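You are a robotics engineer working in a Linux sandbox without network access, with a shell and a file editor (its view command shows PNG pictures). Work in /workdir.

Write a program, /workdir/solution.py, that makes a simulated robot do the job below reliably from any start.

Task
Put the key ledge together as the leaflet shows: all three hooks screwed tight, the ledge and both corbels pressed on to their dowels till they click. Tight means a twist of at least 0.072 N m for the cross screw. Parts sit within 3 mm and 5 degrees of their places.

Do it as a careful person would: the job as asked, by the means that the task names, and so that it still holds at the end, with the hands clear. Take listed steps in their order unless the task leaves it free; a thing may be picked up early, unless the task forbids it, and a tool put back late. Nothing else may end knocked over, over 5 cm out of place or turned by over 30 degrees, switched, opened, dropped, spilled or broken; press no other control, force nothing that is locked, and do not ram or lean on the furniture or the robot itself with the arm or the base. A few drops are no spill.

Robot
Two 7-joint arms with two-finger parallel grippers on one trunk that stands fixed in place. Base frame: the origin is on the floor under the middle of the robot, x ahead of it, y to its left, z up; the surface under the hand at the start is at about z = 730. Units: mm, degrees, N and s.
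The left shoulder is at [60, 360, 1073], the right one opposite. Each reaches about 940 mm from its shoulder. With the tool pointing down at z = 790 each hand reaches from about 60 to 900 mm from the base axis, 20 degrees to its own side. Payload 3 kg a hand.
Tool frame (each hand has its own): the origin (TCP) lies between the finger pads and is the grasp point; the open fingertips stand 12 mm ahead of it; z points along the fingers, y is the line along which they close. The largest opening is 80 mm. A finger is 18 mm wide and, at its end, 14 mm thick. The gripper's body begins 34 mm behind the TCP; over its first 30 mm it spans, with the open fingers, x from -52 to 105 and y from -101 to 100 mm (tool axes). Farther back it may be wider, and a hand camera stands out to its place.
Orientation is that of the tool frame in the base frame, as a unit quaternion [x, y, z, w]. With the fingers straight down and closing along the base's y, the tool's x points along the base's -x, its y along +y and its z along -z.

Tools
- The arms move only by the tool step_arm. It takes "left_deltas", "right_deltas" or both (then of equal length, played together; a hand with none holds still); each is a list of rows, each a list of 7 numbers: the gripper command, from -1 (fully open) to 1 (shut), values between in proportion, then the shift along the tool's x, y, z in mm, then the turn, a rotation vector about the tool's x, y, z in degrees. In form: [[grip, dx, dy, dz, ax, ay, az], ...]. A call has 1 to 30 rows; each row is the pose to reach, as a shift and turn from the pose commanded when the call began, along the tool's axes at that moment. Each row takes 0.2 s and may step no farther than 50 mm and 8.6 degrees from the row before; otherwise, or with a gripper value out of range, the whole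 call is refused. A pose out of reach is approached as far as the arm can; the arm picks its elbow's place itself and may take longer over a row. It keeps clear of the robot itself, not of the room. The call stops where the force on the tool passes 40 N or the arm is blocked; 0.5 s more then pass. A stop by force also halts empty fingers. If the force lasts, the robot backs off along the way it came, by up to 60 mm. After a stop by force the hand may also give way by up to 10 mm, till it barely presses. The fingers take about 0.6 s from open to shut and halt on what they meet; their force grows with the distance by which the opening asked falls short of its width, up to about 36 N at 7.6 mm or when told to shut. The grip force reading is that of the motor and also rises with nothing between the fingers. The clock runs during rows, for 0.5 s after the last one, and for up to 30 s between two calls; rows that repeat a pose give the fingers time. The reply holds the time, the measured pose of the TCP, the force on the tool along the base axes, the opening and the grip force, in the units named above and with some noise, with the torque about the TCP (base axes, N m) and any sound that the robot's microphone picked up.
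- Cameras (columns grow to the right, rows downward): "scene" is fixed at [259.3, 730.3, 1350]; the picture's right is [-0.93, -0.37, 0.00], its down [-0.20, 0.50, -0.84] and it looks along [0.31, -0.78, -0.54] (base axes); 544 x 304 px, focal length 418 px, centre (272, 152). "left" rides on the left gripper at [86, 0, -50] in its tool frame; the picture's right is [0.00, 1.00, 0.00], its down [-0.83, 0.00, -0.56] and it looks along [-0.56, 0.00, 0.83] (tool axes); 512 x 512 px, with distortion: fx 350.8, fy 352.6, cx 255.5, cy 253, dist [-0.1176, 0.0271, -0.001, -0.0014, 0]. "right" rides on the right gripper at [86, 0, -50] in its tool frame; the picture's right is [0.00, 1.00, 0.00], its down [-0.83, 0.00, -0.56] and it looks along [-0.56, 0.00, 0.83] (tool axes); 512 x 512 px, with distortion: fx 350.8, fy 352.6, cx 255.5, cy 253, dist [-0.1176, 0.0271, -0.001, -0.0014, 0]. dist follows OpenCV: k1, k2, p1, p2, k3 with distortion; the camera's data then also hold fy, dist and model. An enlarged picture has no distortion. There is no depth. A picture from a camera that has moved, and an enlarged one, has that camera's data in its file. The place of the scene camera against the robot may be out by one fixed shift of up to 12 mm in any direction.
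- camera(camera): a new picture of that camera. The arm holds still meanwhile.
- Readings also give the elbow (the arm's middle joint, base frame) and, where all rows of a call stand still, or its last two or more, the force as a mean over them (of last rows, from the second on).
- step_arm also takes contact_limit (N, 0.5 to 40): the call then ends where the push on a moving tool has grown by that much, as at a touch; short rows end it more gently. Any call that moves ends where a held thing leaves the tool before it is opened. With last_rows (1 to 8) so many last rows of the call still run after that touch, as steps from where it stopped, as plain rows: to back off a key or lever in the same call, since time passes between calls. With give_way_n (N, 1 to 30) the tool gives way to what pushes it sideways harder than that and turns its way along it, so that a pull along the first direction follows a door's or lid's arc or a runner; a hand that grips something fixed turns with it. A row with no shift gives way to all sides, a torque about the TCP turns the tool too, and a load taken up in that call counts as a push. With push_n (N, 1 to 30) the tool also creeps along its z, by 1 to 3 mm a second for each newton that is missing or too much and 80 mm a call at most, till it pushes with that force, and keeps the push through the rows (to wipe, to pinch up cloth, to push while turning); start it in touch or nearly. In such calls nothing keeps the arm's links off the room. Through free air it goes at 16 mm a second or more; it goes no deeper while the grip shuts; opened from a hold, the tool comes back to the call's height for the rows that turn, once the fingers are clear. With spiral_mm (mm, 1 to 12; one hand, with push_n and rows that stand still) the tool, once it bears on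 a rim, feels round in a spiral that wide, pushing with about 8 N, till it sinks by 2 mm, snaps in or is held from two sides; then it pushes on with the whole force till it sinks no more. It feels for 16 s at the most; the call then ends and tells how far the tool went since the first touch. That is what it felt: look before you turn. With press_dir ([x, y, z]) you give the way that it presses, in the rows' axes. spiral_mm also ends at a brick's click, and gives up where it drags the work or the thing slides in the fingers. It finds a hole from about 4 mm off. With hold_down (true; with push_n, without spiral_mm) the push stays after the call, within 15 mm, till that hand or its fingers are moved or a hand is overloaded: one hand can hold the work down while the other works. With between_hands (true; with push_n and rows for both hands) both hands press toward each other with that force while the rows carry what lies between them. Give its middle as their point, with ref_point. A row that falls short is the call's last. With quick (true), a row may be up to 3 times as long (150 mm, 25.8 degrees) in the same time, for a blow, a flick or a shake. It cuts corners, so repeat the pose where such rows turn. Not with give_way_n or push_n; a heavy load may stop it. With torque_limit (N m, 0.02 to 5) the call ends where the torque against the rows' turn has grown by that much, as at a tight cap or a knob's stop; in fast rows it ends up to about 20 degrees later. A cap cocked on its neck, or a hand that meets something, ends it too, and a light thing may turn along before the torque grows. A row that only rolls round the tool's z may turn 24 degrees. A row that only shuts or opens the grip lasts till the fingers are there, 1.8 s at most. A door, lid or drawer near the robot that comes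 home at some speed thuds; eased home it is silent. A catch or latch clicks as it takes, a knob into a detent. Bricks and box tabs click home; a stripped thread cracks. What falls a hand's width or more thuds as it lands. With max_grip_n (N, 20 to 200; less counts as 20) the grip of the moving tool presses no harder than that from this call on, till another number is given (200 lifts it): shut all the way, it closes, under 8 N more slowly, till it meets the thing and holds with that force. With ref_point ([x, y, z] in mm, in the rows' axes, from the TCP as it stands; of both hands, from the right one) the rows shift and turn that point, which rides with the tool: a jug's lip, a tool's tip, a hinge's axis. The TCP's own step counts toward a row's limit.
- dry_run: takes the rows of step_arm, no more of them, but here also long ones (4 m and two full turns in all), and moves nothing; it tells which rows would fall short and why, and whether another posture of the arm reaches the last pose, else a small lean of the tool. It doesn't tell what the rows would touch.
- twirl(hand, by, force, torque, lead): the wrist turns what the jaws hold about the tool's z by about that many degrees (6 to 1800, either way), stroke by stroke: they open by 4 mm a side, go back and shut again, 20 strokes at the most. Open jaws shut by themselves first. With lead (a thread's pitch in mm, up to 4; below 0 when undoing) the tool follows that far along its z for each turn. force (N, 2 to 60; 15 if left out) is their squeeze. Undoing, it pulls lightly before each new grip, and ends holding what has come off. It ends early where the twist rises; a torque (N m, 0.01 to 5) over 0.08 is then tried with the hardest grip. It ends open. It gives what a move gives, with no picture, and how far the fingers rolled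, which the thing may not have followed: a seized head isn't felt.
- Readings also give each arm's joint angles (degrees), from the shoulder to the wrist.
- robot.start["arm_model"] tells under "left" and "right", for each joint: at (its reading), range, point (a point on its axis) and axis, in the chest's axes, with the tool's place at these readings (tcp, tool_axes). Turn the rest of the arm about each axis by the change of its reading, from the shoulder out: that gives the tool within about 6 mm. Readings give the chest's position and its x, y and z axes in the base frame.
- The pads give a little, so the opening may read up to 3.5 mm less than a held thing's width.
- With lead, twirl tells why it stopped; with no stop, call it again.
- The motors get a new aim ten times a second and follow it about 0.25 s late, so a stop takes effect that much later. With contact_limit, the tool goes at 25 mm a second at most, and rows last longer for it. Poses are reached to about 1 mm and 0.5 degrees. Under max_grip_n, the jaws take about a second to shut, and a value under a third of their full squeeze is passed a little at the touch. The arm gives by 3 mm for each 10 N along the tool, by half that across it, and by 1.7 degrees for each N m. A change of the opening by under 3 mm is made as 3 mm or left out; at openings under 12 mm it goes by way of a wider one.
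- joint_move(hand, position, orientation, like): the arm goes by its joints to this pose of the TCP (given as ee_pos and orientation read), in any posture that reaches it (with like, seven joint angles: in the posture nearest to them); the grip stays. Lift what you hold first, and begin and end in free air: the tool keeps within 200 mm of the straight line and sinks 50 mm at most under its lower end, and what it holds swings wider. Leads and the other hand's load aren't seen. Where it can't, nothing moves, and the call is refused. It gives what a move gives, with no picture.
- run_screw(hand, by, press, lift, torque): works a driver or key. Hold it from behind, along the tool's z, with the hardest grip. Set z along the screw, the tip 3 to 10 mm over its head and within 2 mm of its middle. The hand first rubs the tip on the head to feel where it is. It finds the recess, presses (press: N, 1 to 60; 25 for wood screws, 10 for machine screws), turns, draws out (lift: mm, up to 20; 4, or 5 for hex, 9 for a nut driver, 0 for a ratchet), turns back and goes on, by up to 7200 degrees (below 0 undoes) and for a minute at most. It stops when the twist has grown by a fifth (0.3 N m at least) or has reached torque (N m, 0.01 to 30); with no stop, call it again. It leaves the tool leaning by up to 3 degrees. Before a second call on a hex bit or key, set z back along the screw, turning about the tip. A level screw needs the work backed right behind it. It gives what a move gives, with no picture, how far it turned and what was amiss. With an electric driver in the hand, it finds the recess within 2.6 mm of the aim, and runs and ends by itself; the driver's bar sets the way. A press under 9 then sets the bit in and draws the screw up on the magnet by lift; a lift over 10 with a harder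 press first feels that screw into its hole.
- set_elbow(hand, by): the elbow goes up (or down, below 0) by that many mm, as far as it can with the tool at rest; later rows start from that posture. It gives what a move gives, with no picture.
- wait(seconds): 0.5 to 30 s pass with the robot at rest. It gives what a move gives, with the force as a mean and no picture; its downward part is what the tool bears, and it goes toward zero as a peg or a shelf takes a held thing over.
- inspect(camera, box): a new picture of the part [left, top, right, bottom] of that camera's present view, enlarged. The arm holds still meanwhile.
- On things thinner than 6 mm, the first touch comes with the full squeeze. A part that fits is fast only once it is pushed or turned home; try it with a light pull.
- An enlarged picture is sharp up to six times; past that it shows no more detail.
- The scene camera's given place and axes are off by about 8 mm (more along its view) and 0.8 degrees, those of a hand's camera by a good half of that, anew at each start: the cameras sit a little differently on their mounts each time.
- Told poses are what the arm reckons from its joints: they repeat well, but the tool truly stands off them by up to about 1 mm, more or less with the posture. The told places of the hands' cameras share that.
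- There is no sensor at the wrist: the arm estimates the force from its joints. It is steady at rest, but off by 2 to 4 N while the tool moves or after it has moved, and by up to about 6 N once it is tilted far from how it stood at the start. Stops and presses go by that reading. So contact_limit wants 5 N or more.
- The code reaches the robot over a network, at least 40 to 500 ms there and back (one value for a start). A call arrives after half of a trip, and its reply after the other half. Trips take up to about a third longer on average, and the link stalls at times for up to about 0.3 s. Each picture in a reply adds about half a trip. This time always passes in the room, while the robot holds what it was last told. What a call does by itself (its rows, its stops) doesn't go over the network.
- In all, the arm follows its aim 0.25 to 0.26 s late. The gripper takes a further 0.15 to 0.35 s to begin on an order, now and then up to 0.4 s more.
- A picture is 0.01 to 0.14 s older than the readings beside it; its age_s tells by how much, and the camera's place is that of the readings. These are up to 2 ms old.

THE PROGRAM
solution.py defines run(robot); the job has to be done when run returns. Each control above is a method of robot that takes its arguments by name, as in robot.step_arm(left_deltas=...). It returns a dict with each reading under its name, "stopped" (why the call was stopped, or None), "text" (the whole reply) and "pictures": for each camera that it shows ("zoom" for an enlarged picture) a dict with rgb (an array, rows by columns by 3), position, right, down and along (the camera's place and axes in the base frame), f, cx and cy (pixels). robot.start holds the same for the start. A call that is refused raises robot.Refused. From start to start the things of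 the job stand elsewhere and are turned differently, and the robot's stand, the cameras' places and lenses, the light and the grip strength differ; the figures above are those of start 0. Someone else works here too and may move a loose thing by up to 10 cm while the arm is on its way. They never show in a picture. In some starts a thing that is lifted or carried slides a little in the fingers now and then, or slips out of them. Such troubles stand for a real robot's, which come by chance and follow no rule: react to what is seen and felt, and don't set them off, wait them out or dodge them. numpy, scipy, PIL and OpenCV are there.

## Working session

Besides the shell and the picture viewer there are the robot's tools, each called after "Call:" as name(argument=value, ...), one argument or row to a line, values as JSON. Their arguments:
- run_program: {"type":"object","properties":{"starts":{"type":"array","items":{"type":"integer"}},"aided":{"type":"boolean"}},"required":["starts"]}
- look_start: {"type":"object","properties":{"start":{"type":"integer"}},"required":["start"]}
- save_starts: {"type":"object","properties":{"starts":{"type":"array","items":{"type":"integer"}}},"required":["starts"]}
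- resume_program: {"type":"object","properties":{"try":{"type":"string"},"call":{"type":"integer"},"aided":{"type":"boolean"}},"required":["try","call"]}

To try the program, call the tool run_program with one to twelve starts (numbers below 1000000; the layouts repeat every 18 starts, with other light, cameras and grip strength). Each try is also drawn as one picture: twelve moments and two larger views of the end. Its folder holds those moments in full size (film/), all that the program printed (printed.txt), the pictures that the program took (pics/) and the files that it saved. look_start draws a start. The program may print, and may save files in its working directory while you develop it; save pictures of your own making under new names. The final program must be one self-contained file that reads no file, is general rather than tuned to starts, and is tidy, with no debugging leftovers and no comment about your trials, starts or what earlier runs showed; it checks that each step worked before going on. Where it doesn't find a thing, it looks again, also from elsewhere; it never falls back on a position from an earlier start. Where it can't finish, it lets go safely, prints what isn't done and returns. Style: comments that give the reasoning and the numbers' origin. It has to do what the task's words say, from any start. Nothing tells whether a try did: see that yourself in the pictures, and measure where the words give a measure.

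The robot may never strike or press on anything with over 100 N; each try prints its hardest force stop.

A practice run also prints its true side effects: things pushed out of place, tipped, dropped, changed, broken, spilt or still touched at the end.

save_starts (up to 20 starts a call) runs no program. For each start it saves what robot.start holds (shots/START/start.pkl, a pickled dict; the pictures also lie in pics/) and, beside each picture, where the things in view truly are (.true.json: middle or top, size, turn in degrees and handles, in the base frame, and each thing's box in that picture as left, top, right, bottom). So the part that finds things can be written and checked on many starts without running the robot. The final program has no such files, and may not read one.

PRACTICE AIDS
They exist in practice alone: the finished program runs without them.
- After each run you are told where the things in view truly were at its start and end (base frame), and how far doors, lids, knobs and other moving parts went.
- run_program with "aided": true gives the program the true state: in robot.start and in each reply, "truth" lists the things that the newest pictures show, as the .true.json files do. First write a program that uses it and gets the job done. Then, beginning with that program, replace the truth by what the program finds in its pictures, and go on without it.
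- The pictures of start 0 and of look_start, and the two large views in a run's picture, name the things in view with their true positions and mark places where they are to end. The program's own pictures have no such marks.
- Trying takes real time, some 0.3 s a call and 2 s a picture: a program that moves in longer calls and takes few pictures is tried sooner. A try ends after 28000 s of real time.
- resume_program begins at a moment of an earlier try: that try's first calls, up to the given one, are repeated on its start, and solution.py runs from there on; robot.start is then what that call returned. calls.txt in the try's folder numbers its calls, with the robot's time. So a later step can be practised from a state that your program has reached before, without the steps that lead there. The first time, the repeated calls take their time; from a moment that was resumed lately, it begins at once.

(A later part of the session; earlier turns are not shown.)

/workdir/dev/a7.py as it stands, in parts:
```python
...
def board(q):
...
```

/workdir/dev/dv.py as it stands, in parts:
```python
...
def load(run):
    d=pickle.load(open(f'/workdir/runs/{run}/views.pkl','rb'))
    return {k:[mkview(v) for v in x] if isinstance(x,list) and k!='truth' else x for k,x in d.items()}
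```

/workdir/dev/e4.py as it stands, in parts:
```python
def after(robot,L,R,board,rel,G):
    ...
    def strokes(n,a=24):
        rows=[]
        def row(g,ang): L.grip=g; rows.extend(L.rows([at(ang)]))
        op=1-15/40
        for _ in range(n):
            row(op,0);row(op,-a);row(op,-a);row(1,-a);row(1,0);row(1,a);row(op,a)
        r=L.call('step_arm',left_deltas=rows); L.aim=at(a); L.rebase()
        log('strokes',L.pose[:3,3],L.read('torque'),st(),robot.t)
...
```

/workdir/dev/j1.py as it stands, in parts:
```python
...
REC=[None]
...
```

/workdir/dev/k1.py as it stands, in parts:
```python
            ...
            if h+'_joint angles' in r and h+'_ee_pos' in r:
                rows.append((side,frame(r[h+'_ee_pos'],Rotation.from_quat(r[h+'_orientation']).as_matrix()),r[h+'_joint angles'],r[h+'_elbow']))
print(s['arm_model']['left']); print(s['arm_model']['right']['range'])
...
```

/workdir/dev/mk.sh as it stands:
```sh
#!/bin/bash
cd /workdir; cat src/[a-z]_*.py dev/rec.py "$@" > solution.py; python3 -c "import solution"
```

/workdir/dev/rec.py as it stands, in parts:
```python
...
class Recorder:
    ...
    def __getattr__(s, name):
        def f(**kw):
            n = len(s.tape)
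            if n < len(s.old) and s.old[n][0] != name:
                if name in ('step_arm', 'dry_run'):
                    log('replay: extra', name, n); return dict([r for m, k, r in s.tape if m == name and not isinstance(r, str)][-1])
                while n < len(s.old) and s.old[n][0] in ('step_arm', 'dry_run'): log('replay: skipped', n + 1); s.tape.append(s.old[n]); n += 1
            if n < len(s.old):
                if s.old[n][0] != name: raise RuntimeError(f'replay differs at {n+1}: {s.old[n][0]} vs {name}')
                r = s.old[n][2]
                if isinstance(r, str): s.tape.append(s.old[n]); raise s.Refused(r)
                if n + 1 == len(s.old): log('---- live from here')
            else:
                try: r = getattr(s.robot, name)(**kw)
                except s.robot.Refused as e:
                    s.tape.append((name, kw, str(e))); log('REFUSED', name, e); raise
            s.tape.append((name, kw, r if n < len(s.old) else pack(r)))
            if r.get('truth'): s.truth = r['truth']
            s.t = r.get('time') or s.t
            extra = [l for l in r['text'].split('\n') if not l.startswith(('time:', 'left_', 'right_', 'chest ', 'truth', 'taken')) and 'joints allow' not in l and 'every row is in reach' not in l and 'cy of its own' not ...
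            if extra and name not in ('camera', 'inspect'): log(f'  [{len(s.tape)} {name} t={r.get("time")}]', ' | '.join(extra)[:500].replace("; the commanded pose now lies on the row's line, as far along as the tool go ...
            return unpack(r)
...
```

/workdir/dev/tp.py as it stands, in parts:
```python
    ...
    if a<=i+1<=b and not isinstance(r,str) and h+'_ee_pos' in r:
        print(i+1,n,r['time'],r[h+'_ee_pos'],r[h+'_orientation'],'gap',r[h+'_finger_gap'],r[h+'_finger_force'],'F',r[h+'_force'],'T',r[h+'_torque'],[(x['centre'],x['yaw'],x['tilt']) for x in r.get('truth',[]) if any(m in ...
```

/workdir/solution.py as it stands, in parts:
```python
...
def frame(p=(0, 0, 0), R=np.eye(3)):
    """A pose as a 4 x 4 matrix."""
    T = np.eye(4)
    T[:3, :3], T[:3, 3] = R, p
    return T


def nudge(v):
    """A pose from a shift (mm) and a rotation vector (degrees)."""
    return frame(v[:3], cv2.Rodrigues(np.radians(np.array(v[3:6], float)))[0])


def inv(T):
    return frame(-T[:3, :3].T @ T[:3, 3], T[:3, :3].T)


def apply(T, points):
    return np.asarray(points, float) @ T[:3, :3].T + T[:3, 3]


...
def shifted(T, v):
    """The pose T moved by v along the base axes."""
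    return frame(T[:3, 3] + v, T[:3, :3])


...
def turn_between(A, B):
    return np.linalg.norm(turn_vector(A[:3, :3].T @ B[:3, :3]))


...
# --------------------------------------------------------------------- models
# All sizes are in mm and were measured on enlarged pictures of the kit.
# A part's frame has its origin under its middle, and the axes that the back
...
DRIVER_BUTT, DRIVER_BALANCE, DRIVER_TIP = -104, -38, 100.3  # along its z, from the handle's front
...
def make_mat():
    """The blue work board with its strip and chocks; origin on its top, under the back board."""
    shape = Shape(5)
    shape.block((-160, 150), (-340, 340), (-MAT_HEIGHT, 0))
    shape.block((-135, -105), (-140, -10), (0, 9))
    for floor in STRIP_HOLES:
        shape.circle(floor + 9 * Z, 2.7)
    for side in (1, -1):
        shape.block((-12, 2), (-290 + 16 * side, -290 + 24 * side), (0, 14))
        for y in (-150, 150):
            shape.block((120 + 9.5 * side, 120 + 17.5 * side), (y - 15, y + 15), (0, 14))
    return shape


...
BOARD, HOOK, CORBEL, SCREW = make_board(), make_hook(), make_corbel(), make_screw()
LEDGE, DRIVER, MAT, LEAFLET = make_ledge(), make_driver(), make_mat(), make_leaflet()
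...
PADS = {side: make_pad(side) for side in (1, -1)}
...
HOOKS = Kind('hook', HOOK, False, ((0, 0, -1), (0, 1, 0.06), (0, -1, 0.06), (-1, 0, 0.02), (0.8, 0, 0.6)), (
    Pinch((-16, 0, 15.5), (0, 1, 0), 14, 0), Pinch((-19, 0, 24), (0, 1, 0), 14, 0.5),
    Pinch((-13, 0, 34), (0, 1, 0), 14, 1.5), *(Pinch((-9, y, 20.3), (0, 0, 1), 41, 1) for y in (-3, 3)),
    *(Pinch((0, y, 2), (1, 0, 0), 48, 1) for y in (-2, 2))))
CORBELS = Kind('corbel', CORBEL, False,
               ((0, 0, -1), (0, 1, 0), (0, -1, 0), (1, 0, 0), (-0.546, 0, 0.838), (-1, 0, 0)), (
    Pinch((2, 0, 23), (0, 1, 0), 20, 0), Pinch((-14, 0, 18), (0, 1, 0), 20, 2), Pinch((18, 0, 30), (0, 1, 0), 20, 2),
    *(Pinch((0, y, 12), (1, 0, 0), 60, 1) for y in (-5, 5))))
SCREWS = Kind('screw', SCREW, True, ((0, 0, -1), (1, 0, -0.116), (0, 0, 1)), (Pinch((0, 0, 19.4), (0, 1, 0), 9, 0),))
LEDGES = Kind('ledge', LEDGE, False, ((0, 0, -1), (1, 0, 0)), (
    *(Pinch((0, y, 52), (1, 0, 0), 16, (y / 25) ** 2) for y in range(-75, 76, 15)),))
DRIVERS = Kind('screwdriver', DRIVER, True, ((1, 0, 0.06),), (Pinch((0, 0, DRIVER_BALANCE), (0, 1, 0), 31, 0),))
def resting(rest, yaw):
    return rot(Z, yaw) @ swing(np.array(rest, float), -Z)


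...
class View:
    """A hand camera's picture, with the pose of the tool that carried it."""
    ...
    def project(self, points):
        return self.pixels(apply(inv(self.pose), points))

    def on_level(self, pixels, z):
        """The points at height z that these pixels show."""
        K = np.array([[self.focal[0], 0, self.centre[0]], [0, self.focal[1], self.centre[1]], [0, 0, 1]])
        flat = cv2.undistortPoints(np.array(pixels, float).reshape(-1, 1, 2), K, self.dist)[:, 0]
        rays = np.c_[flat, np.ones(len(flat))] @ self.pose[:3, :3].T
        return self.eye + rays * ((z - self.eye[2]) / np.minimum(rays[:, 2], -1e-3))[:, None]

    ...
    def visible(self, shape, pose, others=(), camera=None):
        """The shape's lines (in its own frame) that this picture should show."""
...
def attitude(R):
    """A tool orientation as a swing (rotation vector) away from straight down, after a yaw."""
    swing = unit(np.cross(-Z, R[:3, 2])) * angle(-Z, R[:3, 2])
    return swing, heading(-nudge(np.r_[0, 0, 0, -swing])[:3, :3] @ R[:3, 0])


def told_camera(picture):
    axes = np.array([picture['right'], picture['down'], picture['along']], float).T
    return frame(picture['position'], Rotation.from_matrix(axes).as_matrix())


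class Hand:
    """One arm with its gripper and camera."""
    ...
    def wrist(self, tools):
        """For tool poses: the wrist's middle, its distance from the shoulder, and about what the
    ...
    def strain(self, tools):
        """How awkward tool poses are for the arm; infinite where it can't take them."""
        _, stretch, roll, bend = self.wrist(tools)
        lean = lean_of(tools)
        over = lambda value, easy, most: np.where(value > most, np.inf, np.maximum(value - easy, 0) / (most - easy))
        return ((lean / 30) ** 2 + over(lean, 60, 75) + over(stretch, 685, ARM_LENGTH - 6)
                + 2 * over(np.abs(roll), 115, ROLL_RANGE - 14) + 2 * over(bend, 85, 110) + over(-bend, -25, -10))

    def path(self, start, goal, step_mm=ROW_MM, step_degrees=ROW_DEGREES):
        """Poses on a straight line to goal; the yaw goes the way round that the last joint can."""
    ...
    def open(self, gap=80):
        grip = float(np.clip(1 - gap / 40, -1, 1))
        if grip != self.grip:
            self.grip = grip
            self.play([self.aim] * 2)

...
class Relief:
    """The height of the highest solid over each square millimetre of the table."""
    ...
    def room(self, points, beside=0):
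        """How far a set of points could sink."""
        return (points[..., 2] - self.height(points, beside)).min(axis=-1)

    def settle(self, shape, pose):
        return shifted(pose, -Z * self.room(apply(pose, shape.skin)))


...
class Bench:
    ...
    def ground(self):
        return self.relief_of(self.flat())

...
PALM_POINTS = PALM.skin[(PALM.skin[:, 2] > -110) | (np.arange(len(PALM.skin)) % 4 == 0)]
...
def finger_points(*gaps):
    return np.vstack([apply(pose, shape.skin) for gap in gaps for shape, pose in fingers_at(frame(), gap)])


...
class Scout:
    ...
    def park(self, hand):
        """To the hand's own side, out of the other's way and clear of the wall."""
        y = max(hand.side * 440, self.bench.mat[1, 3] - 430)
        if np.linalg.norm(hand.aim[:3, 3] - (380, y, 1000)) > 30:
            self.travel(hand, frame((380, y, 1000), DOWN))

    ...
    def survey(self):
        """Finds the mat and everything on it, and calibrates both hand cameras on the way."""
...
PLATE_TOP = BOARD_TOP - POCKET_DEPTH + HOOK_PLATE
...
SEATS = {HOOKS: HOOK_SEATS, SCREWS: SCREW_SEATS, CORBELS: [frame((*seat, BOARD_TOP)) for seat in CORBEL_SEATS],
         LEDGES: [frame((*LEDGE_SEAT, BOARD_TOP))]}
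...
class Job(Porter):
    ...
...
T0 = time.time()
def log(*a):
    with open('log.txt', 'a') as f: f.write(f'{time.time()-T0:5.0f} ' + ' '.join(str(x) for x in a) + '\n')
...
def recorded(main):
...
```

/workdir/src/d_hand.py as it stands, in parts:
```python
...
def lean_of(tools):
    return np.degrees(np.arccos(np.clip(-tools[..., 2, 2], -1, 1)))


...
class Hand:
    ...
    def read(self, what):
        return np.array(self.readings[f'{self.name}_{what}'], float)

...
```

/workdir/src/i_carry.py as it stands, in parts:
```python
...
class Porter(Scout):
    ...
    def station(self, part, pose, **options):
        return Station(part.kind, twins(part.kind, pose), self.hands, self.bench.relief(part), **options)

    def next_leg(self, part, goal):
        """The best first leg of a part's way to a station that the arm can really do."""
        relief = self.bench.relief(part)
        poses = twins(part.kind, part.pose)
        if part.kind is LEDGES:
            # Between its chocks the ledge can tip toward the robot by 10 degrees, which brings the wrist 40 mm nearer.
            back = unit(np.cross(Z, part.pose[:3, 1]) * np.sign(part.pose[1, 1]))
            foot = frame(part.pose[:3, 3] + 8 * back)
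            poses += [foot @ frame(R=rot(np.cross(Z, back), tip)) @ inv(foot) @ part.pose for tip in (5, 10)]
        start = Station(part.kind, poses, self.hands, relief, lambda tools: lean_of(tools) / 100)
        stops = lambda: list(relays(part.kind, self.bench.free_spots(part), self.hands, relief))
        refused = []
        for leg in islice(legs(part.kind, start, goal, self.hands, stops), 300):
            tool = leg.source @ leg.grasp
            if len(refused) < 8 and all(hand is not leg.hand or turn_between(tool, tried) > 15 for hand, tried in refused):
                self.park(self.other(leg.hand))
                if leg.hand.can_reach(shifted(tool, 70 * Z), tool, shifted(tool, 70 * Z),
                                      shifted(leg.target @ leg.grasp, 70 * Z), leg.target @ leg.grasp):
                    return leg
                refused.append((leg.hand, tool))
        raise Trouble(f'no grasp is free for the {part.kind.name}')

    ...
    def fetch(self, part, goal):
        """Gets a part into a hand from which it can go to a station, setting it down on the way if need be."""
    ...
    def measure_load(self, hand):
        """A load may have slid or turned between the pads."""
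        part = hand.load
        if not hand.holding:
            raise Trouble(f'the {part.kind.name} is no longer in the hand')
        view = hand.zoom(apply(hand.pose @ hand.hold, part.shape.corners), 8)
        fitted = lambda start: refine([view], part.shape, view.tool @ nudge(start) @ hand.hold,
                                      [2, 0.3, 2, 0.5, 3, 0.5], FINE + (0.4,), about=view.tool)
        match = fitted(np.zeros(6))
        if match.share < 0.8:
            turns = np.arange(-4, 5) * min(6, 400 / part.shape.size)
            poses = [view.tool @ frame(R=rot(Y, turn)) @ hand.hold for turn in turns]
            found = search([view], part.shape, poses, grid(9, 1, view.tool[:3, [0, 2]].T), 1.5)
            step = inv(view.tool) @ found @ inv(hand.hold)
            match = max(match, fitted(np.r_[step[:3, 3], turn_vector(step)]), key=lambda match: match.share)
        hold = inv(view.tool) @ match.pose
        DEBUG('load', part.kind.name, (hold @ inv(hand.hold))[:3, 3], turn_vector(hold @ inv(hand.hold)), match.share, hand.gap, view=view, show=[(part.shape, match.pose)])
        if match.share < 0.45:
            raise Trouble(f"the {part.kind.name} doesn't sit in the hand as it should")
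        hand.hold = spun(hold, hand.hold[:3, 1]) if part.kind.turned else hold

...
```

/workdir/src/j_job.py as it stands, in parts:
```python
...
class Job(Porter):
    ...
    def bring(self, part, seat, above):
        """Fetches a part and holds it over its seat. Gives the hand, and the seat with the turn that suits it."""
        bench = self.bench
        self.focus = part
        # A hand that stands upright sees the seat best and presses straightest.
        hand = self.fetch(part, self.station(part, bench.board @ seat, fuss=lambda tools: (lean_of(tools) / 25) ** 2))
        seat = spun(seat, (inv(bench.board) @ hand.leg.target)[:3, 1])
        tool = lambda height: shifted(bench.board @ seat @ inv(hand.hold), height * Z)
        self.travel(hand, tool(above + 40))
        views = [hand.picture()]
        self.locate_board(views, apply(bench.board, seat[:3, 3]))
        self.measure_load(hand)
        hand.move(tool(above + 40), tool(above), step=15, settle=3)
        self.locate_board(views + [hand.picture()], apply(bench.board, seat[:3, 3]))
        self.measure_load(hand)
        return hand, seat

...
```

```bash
        self.locate_board([hand.picture()], apply(bench.board, seat[:3, 3]))
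        hand.move(over(bench.board @ seat, 45), over(bench.board @ seat, 24), step=15, settle=3)
        place, view = self.hole_seen(hand, seat)
        hook = bench.board @ frame(seat[:3, 3] + (-HOOK_HOLE, 0, SCREW_DROP - HOOK_PLATE))
        match = max((refine([view], SCREW, shifted(place, -sunk * Z), [0.5, 0.5, 1.5, 0.5, 0.5, 0.01], FINE[2:] + (0.3,),
                            [(HOOK, hook), (BOARD, bench.board), (DRIVER, view.tool @ hand.hold)])
                     for sunk in (0, 2.5, 5)), key=lambda match: match.share)
        DEBUG('head', (match.pose - place)[:3, 3], match.share, 'tip', tip(), view=view, show=[(SCREW, match.pose)])
        tool = over(place, 8.5)
        hand.move(tool, step=8)
        hand.trim(tool)
        DEBUG('aimed', view=hand.zoom(np.array([place[:3, 3] + 12 * Z, place[:3, 3] + 28 * Z]), 8), show=[(DRIVER, hand.pose @ hand.hold)])

    def tighten(self, turn):
        n = next(n for n in range(3) if n not in self.tight)
        hand = self.take_driver()
        self.park(self.other(hand))
        for _ in range(7):
            self.aim_driver(hand, SCREW_SEATS[n])
            reply = hand.call('run_screw', hand=hand.name, by=7200, press=10, lift=4, torque=SCREW_TORQUE)
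            hand.aim = hand.pose
            DEBUG('driven', (inv(self.bench.board @ SCREW_SEATS[n]) @ hand.pose @ hand.hold @ frame(DRIVER_TIP * Z))[:3, 3], attitude(hand.pose))
            hand.move(shifted(hand.aim, 30 * Z), step=6)
            if reply['stopped'] and ('twist' in reply['stopped'] or 'tight' in reply['stopped']):
                self.tight.add(n)
                return
        raise Trouble("the screw doesn't get tight")

    def return_driver(self, turn):
        driver = self.focus = self.parts(DRIVERS)[0]
        holder = next((hand for hand in self.hands if hand.load is driver), None)
        if holder and holder.hold[2, 2] > 0.9:
            self.hand_over(holder, self.other(holder), holder)
            holder = self.other(holder)
        if holder:
            self.put(holder, spun(holder.leg.source, holder.leg.source[:3, 1] * np.sign(holder.hold[1, 1])))
        if np.linalg.norm((driver.pose - self.driver_home)[:3, 3]) > 15:
            hand = self.fetch(driver, self.station(driver, self.driver_home))
            self.put(hand, hand.leg.target)
        DEBUG('driver back', self.sight(self.free_hand(driver.pose[:3, 3]), driver, self.driver_home, [4, 4, 1.5, 3, 3, 4]).share)

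    # ---- when something goes wrong

    def recover(self, turn):
        """Frees the hands and looks at the bench again."""
        where = None if self.focus is None else self.focus.pose[:3, 3]
        for hand in self.hands:
            hand.aim = hand.pose
            part = hand.load
            if part and not hand.holding:
                part.pose, part.lost, hand.load = hand.pose @ hand.hold, True, None
                where = part.pose[:3, 3]
            if hand.pose[2, 3] < self.bench.mat[2, 3] + 130:
                if not hand.load:
                    hand.open(max(hand.gap, hand.leg.width if hand.leg else 0) + 8)
                self.back_off(hand)
            if hand.load and hand.load.kind is not DRIVERS:
                self.put(hand, hand.leg.source, measure=False)
        if where is not None:
            self.look_round(where)
        if any(part.lost for part in self.bench.parts):
            self.look_everywhere(turn)

    def attempt(self, step, *arguments):
        """Does a step, and does it again after looking round if it goes wrong."""
        for turn in range(5):
            try:
                if turn and self.bench and self.bench.parts:
                    self.recover(turn)
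                return step(*arguments, turn)
            except Trouble as trouble:
                print(f'Trouble: {trouble}.')
                DEBUG('TROUBLE', trouble)
        raise Trouble(f'{step.__name__} failed again and again')
E
sed -i 's/from itertools import product/from itertools import islice, product/' src/a_geom.py
cat > dev/j1.py <<'E'
START=int(os.getcwd().split('start')[-1].split('_')[0]) if 'start' in os.getcwd() else -1
REC=[None]
def fmt(x):
    if isinstance(x,(float,np.floating)): return f'{x:.2f}'
    if isinstance(x,tuple): return ' '.join(map(fmt,x))
    return str(x)
def DEBUG(*a,view=None,show=()):
    if view is not None: dump(str(a[0]).replace(' ','_'),view,show)
    log(f't{REC[0].t:.0f}',*map(fmt,a),f'#{dump.n}' if view is not None else '')
def true(*names):
    log('   TRUE',' '.join(f"{t['name'].split()[-1]}{tuple(int(c) for c in t['centre'])}y{t['yaw']:.0f}t{t['tilt']:.0f}" for t in REC[0].truth or [] if t['name'].split()[-1] in names))
E
cat > dev/x1.py <<'E'
LIMIT,CPU_LIMIT=1500,500
def main(robot):
    global SCREW_TORQUE
    REC[0]=robot; job=Job(robot)
    job.attempt(lambda turn:job.survey()); true('hook','screw','corbel')
    if START in (0,1,5,9):
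        SCREW_TORQUE={0:.1,1:.15,5:.2,9:.12}[START]
        job.attempt(job.mount_hook); true('hook','board')
        job.attempt(job.insert_screw); true('hook','screw','board')
        job.tight={n for n in range(3) if not job.on_seat(SCREWS,SCREW_SEATS[n])}
        job.attempt(job.tighten); true('hook','screw','board')
        job.attempt(job.return_driver)
    elif START in (2,6,8,11):
        for k in (CORBELS,CORBELS,LEDGES): job.attempt(job.press_on,k); true('corbel','ledge','board')
    else:
        for k in range(3): job.attempt(job.mount_hook); true('hook','board')
        for k in range(3): job.attempt(job.insert_screw); true('screw','board')
    for h in job.hands: job.park(h)
run=recorded(main)
E
dev/mk.sh dev/j1.py dev/x1.py; python3 -m pyflakes solution.py 2>&1 | head
```

```text
python3.13: No module named pyflakes
```

```bash
cd /workdir; cat > dev/fake.py <<'E'
# crude offline stand-in for the robot, to catch logic errors: python3 dev/fake.py START [slip_at_call ...]
import sys, os, json, pickle, shutil
sys.path.insert(0,'/workdir'); s=int(sys.argv[1]); SLIPS=[int(a) for a in sys.argv[2:]]
d=f'/tmp/fake_start{s}'; shutil.rmtree(d,ignore_errors=True); os.makedirs(d); os.chdir(d)
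import solution as S
from solution import *
rng=np.random.default_rng(s)
def truth(s):
    p=f'/workdir/runs/022_start{s}/views.pkl'
    if os.path.exists(p): return pickle.load(open(p,'rb'))['truth']
    seen={}
    for c in ['scene','left','right']:
        for t in json.load(open(f'/workdir/shots/{s}/pics/000_{c}.true.json'))['things']: seen[(t['name'],tuple(t['centre']))]=t
    return list(seen.values())
class Fake:
    class Refused(Exception): pass
    def __init__(f):
        f.start=pickle.load(open(f'/workdir/shots/{s}/start.pkl','rb')); T=truth(s); f.t=0; f.grips=0
        f.B=B=frame([t for t in T if t['name']=='back board'][0]['centre'][:2]+[738]); f.fixed=[(MAT,B),(BOARD,B),(LEAFLET,B@frame((190,0,-8)))]
        f.ground=Relief(730,f.fixed[:2]); f.things=[[LEDGES,B@frame((120,0,0))],[DRIVERS,B@frame((-4,-290,12),resting(DRIVERS.rests[0],0))]]
        for k,n in ((HOOKS,3),(SCREWS,3),(CORBELS,2)):
            L=[t for t in T if t['name'].split()[-1]==k.name]
            L+=[dict(centre=apply(B,(-100,-170-40*i,0)),yaw=0,tilt=0) for i in range(n-len(L))]
            for t in L:
                R=resting(k.rests[1 if t['tilt']>75 else 0],t['yaw']+90+(160 if k is SCREWS else 0)); f.things.append([k,f.ground.settle(k.shape,frame(np.array(t['centre'])-R@k.shape.middle,R))])
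        f.h={n:Hand(f,n,dict(f.start)) for n in ('left','right')}
        for h in f.h.values(): h.T,h.g,h.thing,h.age=h.pose,80,None,0
    def reply(f,stopped=None,pictures={},text=''):
        r=dict(stopped=stopped,text=text+(f'stopped: {stopped}' if stopped else ''),time=round(f.t,1),pictures=pictures)
        for n,h in f.h.items(): r.update({n+'_ee_pos':h.T[:3,3].tolist(),n+'_orientation':Rotation.from_matrix(h.T[:3,:3]).as_quat().tolist(),n+'_finger_gap':h.g,n+'_force':[0,0,0]})
        return r
    def floor(f,th):
        k,p=th
        for seat in SEATS.get(k,()):
            if np.linalg.norm((f.B@seat-p)[:2,3])<2.5: return p[2,3]-(f.B@seat)[2,3]
        if k is SCREWS and any(np.linalg.norm((f.B@seat-p)[:2,3])<9 for seat in SEATS[k]): return p[2,3]-758
        return f.ground.room(apply(p,k.shape.skin))
    def drop(f,h,scatter=False):
        th=h.thing; h.thing=None
        if any(o.thing is th for o in f.h.values()): return
        if scatter:
            th[1]=frame(th[1][:3,3]+rng.normal(0,15,3),resting(th[0].rests[0 if th[0] in (LEDGES,DRIVERS) else rng.integers(2)],rng.uniform(0,360)))
            if abs(th[1][0,3]-f.B[0,3])<85: th[1][0,3]=f.B[0,3]-200
        th[1]=shifted(th[1],-Z*f.floor(th)); log('   FAKE dropped',th[0].name,th[1][:3,3]-f.B[:3,3],th[1][2,:3])
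    def step_arm(f,contact_limit=None,push_n=None,**kw):
        n='left' if 'left_deltas' in kw else 'right'; h=f.h[n]; rows=np.array(kw[n+'_deltas']); T0=h.T; prev=frame(); f.t+=.7+.2*len(rows)
        assert len(rows)<=30
        for r in rows:
            N=nudge(r[1:])
            if np.linalg.norm((N-prev)[:3,3])>50 or turn_between(N,prev)>8.6: raise f.Refused('row too long')
            prev=N; old=h.T; h.T=T0@N; want=40*(1-r[0])
            if h.strain(h.T)==np.inf: log('   FAKE strain',n,h.T[:3,3],attitude(h.T),h.wrist(h.T)[1:])
            if h.thing:
                h.thing[1]=h.T@h.rel; low=f.floor(h.thing)
                if push_n: low=-low
                if low<-.3 and h.T[2,3]<old[2,3] or push_n:
                    h.T=shifted(h.T,-f.floor(h.thing)*Z); h.thing[1]=h.T@h.rel; return f.reply('contact',text='sound: a click\n'*bool(push_n or (contact_limit or 0)>20))
                h.age+=1
                if h.age==22 and f.grips in SLIPS: f.drop(h,True); h.g=0; return f.reply('the held thing left the tool')
                if want>h.g: f.drop(h); h.g=want
            elif want<h.g:
                for th in f.things:
                    p=apply(inv(h.T)@th[1],th[0].shape.skin); m=(abs(p[:,0])<8.7)&(p[:,2]>-6.4)&(p[:,2]<12)&(abs(p[:,1])<h.g/2)
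                    if m.any() and np.ptp(p[m,1])>want:
                        h.thing,h.g,h.age=th,np.ptp(p[m,1])-.5,0; h.rel=inv(h.T)@th[1]; f.grips+=1; break
                else: h.g=want
            else: h.g=want
            low=f.ground.room(apply(h.T,np.vstack([finger_points(h.g),PALM_POINTS])))
            if low<0: h.T=shifted(h.T,-low*Z); return f.reply('contact' if contact_limit else 'force')
        return f.reply()
    def dry_run(f,**kw): return f.reply()
    def wait(f,seconds): f.t+=seconds; return f.reply()
    def run_screw(f,hand,**kw):
        f.t+=60; tip=apply(f.h[hand].thing[1],DRIVER_TIP*Z); th=min(f.things,key=lambda t:np.linalg.norm(t[1][:3,3]-tip)+100*(t[0] is not SCREWS)); log('   FAKE tip',tip-th[1][:3,3])
        low=738+PLATE_TOP-18; th[1][2,3]=max(low,th[1][2,3]-3); h=f.h[hand]; h.T=shifted(h.T,Z*(th[1][2,3]+19-tip[2])); h.thing[1]=h.T@h.rel
        return f.reply(FAKE_TIGHT if th[1][2,3]==low else None,text='turned: 800\n')
    def camera(f,camera,box=None):
        h=f.h[camera]; C=h.T@h.mount; p={**f.start['pictures'][camera],'position':C[:3,3],'right':C[:3,0],'down':C[:3,1],'along':C[:3,2]}; f.t+=.3
        if box:
            k=512/(box[2]-box[0]); p.update(f=p['f']*k,fy=p['fy']*k,cx=(p['cx']-box[0])*k,cy=(p['cy']-box[1])*k,dist=np.zeros(5))
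        im=p['rgb']=np.full((512,512,3),(200,170,120),np.uint8); v=View(p,h.T,h.mount,h.g)
        m=np.mgrid[0:512,0:512][::-1].reshape(2,-1).T[::1]; m=np.stack(np.meshgrid(np.arange(0,512,4),np.arange(0,512,4)),-1).reshape(-1,2)
        q=apply(inv(f.B),v.on_level(m,738)); blue=((q[:,0]>-157)&(q[:,0]<147)&(abs(q[:,1])<337)).reshape(128,128)
        w=cv2.GaussianBlur(cv2.resize(blue.astype(np.float32),(512,512)),(0,0),14 if box else 3)[...,None]; im[:]=im*(1-w)+w*np.array((110,130,190))
        items=f.fixed+[(k.shape,p_) for k,p_ in f.things]
        for sh,po in items+[(PADS[a],h.T@frame(a*h.g/2*Y)) for a in (1,-1)]:
            pts,tan=v.visible(sh,po,[o for o in items if o[1] is not po and o[0] is not MAT and np.linalg.norm(o[1][:3,3]-po[:3,3])<(o[0].size+sh.size)/2+60]+v.fingers if sh.pieces else ())
            e=np.stack([apply(po,pts+k*sh.spacing*tan) for k in (-.5,.5)],1)
            if len(e): cv2.polylines(im,list(np.rint(v.project(e)*16).astype(np.int32)),False,(30,30,30),1,cv2.LINE_AA,4)
        return f.reply(pictures={'zoom' if box else camera:p})
    def inspect(f,camera,box): return f.camera(camera,box)
FAKE_TIGHT='the twist rose'
f=Fake(); S.run(f)
print(s,'FAKE END',[(k.name[0],(p[:3,3]-f.B[:3,3]).round().tolist()) for k,p in f.things]); os.system('grep -E "TROUBLE|Error|^ +[0-9]+ end" log.txt | cut -c1-200')
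E
cat > dev/x2.py <<'E'
LIMIT,CPU_LIMIT=500,450
def main(robot):
    REC[0]=robot; job=Job(robot)
    job.attempt(lambda turn:job.survey())
    for k in range(3): job.attempt(job.mount_hook)
    for k in range(3): job.attempt(job.insert_screw)
    for k in range(3): job.attempt(job.tighten)
    job.attempt(job.return_driver)
    for k in (CORBELS,CORBELS,LEDGES): job.attempt(job.press_on,k)
    for h in job.hands: job.park(h)
run=recorded(main)
E
dev/mk.sh dev/j1.py dev/x2.py; export OMP_NUM_THREADS=1 OPENBLAS_NUM_THREADS=1; (timeout 560 python3 dev/fake.py 0 & timeout 560 python3 dev/fake.py 6; wait); tail -15 /tmp/fake_start0/log.txt | cut -c1-200
```

```text
   19 t257 TROUBLE the screw isn't at its seat 
   28 t495 TROUBLE the screw isn't at its seat 
   38 t746 TROUBLE the screw isn't at its seat 
   47 t955 TROUBLE no loose screw is in sight 
   57 t1193 TROUBLE no loose screw is in sight 
   57 end; robot time 1193.3 cpu 55
Trouble: the screw isn't at its seat.
Trouble: the screw isn't at its seat.
Trouble: the screw isn't at its seat.
Trouble: no loose screw is in sight.
Trouble: no loose screw is in sight.
  ~~~~~~~~~~~^^^^^^^^^^^^^^^^^^
  File "/workdir/solution.py", line 1872, in attempt
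    raise Trouble(f'{step.__name__} failed again and again')
solution.Trouble: insert_screw failed again and again

0 FAKE END [('l', [120.0, 0.0, 0.0]), ('s', [-4.0, -290.0, 12.0]), ('h', [-23.0, -0.0, 16.0]), ('h', [-23.0, 96.0, 16.0]), ('h', [-24.0, -95.0, 16.0]), ('s', [-10.0, 95.0, 7.0]), ('s', [-11.0, 95.0, 7.0]), ('s', [-11.0, -0.0, 7.0]), ('c', [56.0, 265.0, 0.0]), ('c', [98.0, 326.0, 0.0])]
   21 t266 TROUBLE the screw isn't at its seat 
   28 t454 TROUBLE the screw isn't at its seat 
   35 t611 TROUBLE the screw doesn't sit in the hand as it should 
   46 t863 TROUBLE the screw isn't at its seat 
   57 t1123 TROUBLE the screw doesn't sit in the hand as it should 
   57 end; robot time 1122.6 cpu 55
Trouble: the screw isn't at its seat.
Trouble: the screw isn't at its seat.
Trouble: the screw doesn't sit in the hand as it should.
Trouble: the screw isn't at its seat.
Trouble: the screw doesn't sit in the hand as it should.
  ~~~~~~~~~~~^^^^^^^^^^^^^^^^^^
  File "/workdir/solution.py", line 1872, in attempt
    raise Trouble(f'{step.__name__} failed again and again')
solution.Trouble: insert_screw failed again and again

6 FAKE END [('l', [120.0, 0.0, 0.0]), ('s', [-4.0, -290.0, 12.0]), ('h', [-24.0, -0.0, 16.0]), ('h', [-23.0, 95.0, 16.0]), ('h', [-25.0, -96.0, 16.0]), ('s', [-10.0, 100.0, 63.0]), ('s', [-11.0, -0.0, 7.0]), ('s', [-11.0, 95.0, 7.0]), ('c', [-27.0, 288.0, 0.0]), ('c', [72.0, 345.0, 10.0])]
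   56   [702 step_arm t=1193.0] 
   57 t1193 classify [ 627.79 -310.51  752.46] ['screw 0.41 -5'] 
   57 t1193 TROUBLE no loose screw is in sight 
   57 Traceback (most recent call last):
  File "/workdir/solution.py", line 1939, in run
    try: main(rec)
         ~~~~^^^^^
  File "/workdir/solution.py", line 1961, in main
    for k in range(3): job.attempt(job.insert_screw)
                       ~~~~~~~~~~~^^^^^^^^^^^^^^^^^^
  File "/workdir/solution.py", line 1872, in attempt
    raise Trouble(f'{step.__name__} failed again and again')
solution.Trouble: insert_screw failed again and again

   57 end; robot time 1193.3 cpu 55
```

```bash
cd /tmp/fake_start0; grep -v "\] $" log.txt | sed -n 1,200p | cut -c1-170 | grep -B14 -m1 TROUBLE; python3 /workdir/dev/mont.py 2>&1 | tail -1; cat /workdir/dev/mont.py; grep -v "\] $" ../fake_start6/log.txt | grep -B8 -m1 "sit in the hand" | cut -c1-170
```

```text
   17    FAKE dropped hook [-23.52 -94.68  16.  ] [0.01 0.   1.  ]
   17 t221 board [-0.03 -0.04 -0.11] -0.13 0.79 504.00 
   17 t222 sight hook [-0.32  0.07  0.03] [ 0.11  0.45 -0.02] 1.00 #12
   18 t222 leg 0.84 0.00 0.80 0.03 
   18 t227 sight screw [0.26 0.48 0.46] [ 0.14 -0.25  0.03] 1.00 #13
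   18 t241 board [-0.38 -0.59  0.6 ] -0.26 0.92 904.00 
   18 t242 load screw [-0.14 -0.01  0.31] [-0.09 -0.09 -0.  ] 1.00 8.28 #14
   19 t244 board [-0.09  0.04  0.07] -0.29 0.92 1480.00 
   19 t245 load screw [-0.24 -0.01  0.12] [-0.17  1.33  0.  ] 0.63 8.28 #15
   19 t245 hole [0.   0.78 0.06] 1.00 #16
   19   [165 step_arm t=252.7] stopped: contact
   19    FAKE dropped screw [-10.02  95.07   7.  ] [-0.02  0.02  1.  ]
   19 t256 board [ 0.02  0.03 -0.02] -0.30 0.92 712.00 
   19 t257 sight screw [0. 0. 0.] [0. 0. 0.] 0.00 #17
   19 t257 TROUBLE the screw isn't at its seat 
IndexError: list index out of range
import sys
from PIL import Image, ImageDraw
out=sys.argv[1]; n=int(sys.argv[2]); fs=sys.argv[3:]
rot=False
if fs[0]=='-r': rot=True; fs=fs[1:]
ims=[Image.open(f).convert('RGB') for f in fs]
if rot: ims=[i.rotate(180) for i in ims]
w=max(i.width for i in ims); h=max(i.height for i in ims)
W=Image.new('RGB',(w*n,h*((len(ims)+n-1)//n)))
d=ImageDraw.Draw(W)
for k,i in enumerate(ims):
    W.paste(i,(w*(k%n),h*(k//n))); d.text((w*(k%n)+3,h*(k//n)+3),fs[k].split('/')[-1],fill=(255,0,255))
W.save(out)
   31 t551 review screwdriver [ 641.66 -423.87  749.1 ] 0.83 5370.00 
   31 t551 review screw [ 523.13 -116.79  737.63] 0.70 1249.20 
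   31 t551 review corbel [716.68 213.72 748.05] 0.84 2367.50 
   31 t551 review corbel [616.96 155.23 736.6 ] 0.77 2125.00 
   35 t593 leg 1.18 0.05 0.80 0.33 
   35 t599 sight screw [-0.88 -3.85  0.82] [ -1.17  -0.14 -11.47] 0.62 #23
   35 t611 board [-0.73  0.22  1.93] 0.11 0.92 892.00 
   35 t611 load screw [ 1.99 -0.53 -2.15] [0.85 0.07 0.05] 0.32 8.43 #24
   35 t611 TROUBLE the screw doesn't sit in the hand as it should 
```

```bash
cd /workdir; python3 - <<'E'
s=open('src/j_job.py').read()
s=s.replace("""        # A hand that stands upright sees the seat best and presses straightest.
        hand = self.fetch(part, self.station(part, bench.board @ seat, fuss=lambda tools: (lean_of(tools) / 25) ** 2))
""","""
        def fuss(tools):
            \"\"\"An upright hand sees the seat best and presses straightest. A hook's curl hides its hole from behind.\"\"\"
            blind = (part.kind is SCREWS) & (tools[:, :3, 0] @ bench.board[:3, 0] < 0)
            return np.where(blind, np.inf, (lean_of(tools) / 25) ** 2)

        hand = self.fetch(part, self.station(part, bench.board @ seat, fuss=fuss))
""")
open('src/j_job.py','w').write(s)
E
cat > dev/fk.sh <<'E'
#!/bin/bash
# fk.sh "0" "6 3" ... : two at a time
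export OMP_NUM_THREADS=1 OPENBLAS_NUM_THREADS=1
printf '%s\n' "$@" | xargs -P2 -I{} sh -c 'timeout 540 python3 /workdir/dev/fake.py {} 2>&1 | grep -v "^Trouble" | tail -14 | cut -c1-330'
E
chmod +x dev/fk.sh
sed -i 's/if extra and name not in/extra = [l for l in extra if l]\n            if extra and name not in/' dev/rec.py
dev/mk.sh dev/j1.py dev/x2.py; dev/fk.sh 0 6
```

```text
   30 t1002 TROUBLE the right arm didn't get there (contact) 
   30 t1008 TROUBLE the right arm didn't get there (contact) 
   30 t1012 TROUBLE the right arm didn't get there (contact) 
   30 t1016 TROUBLE the right arm didn't get there (contact) 
   30 t1021 TROUBLE the right arm didn't get there (contact) 
   30 end; robot time 1020.7 cpu 30
        ~~~~~~~~~~~^^^^^^^^^^^^^^^^
  File "/workdir/solution.py", line 1877, in attempt
    raise Trouble(f'{step.__name__} failed again and again')
solution.Trouble: press_on failed again and again

0 FAKE END [('l', [120.0, -12.0, 19.0]), ('s', [-3.0, -290.0, 13.0]), ('h', [-23.0, -0.0, 16.0]), ('h', [-23.0, 96.0, 16.0]), ('h', [-24.0, -95.0, 16.0]), ('s', [-11.0, 95.0, 2.0]), ('s', [-11.0, -1.0, 2.0]), ('s', [-10.0, -95.0, 2.0]), ('c', [13.0, -172.0, 19.0]), ('c', [14.0, 173.0, 19.0])]
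   33 end; robot time 1085.2 cpu 32
6 FAKE END [('l', [50.0, 1.0, 19.0]), ('s', [-3.0, -290.0, 13.0]), ('h', [-24.0, -0.0, 16.0]), ('h', [-23.0, 95.0, 16.0]), ('h', [-25.0, -96.0, 16.0]), ('s', [-11.0, 95.0, 2.0]), ('s', [-11.0, -96.0, 2.0]), ('s', [-11.0, -0.0, 2.0]), ('c', [13.0, -173.0, 19.0]), ('c', [13.0, 172.0, 19.0])]
```

```bash
cd /tmp/fake_start0; grep -B12 -A3 -m1 TROUBLE log.txt | cut -c1-170; grep -c strain log.txt ../fake_start6/log.txt;  grep strain log.txt ../fake_start6/log.txt | awk 'NR%6==0' | cut -c1-260 | head -20
```

```text
   27   [380 step_arm t=976.6] sound: a click | stopped: contact
   27 t977 pressed [ 0.   -0.   -0.48] [0. 0. 0.] 
   27    FAKE dropped corbel [  12.81 -171.81   19.  ] [0.01 0.   1.  ]
   28 t981 board [-0.04  0.06  0.2 ] 0.15 0.95 520.00 
   28 t982 sight corbel [ 0.06 -0.   -0.16] [-0.   -0.52  0.01] 1.00 #68
   28 t982 pressed misfit [ 0.06 -0.   -0.16] [-0.01 -0.52  0.01] 
   29 t982 leg 0.08 0.08 0.00 0.00 
   29 t987 sight ledge [ 0.41 -0.54 -0.02] [-0.12  0.02 -0.06] 0.95 #69
   29 t995 gripped right 16.95 16 [0. 0. 0.] lean 5.00 [0. 0. 0.] 
   30 t1000 board [ 0.18 -0.27 -0.03] 0.01 0.85 420.00 
   30 t1000 load ledge [ -9.65  -0.67 -10.1 ] [-0.41 -1.85 -0.8 ] 0.46 16.95 #70
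   30   [398 step_arm t=1002.5] stopped: contact
   30 t1002 TROUBLE the right arm didn't get there (contact) 
   30   [400 step_arm t=1007.5] stopped: contact
   30 t1008 TROUBLE the right arm didn't get there (contact) 
   30   [402 step_arm t=1011.9] stopped: contact
log.txt:0
../fake_start6/log.txt:6
../fake_start6/log.txt:   29    FAKE strain left [570.11 130.05 825.16] (array([-10.26, -40.74,   0.  ]), np.float64(-146.83407680847293)) (np.float64(387.3871462588167), np.float64(31.588011090133648), np.float64(9.459928290647065))
```

```bash
cd /workdir; python3 - <<'E'
s=open('src/i_carry.py').read()
s=s.replace("lambda tools: lean_of(tools) / 100)","lambda tools: 8 * np.abs(tools[:, 2, 1]))")
s=s.replace("        if match.share < 0.8:\n            turns = np.arange(-4, 5)","        if match.share < 0.8 and part.kind is not LEDGES:  # of the ledge, too little shows for a search\n            turns = np.arange(-4, 5)")
open('src/i_carry.py','w').write(s)
s=open('src/j_job.py').read()
s=s.replace("if reply['stopped'] and ('twist' in reply['stopped'] or 'tight' in reply['stopped']):","if any(word in reply['text'] for word in ('twist', 'tight', 'torque has', 'reached')):")
open('src/j_job.py','w').write(s)
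E
dev/mk.sh dev/j1.py dev/x1.py
```

```text
(no output)
```

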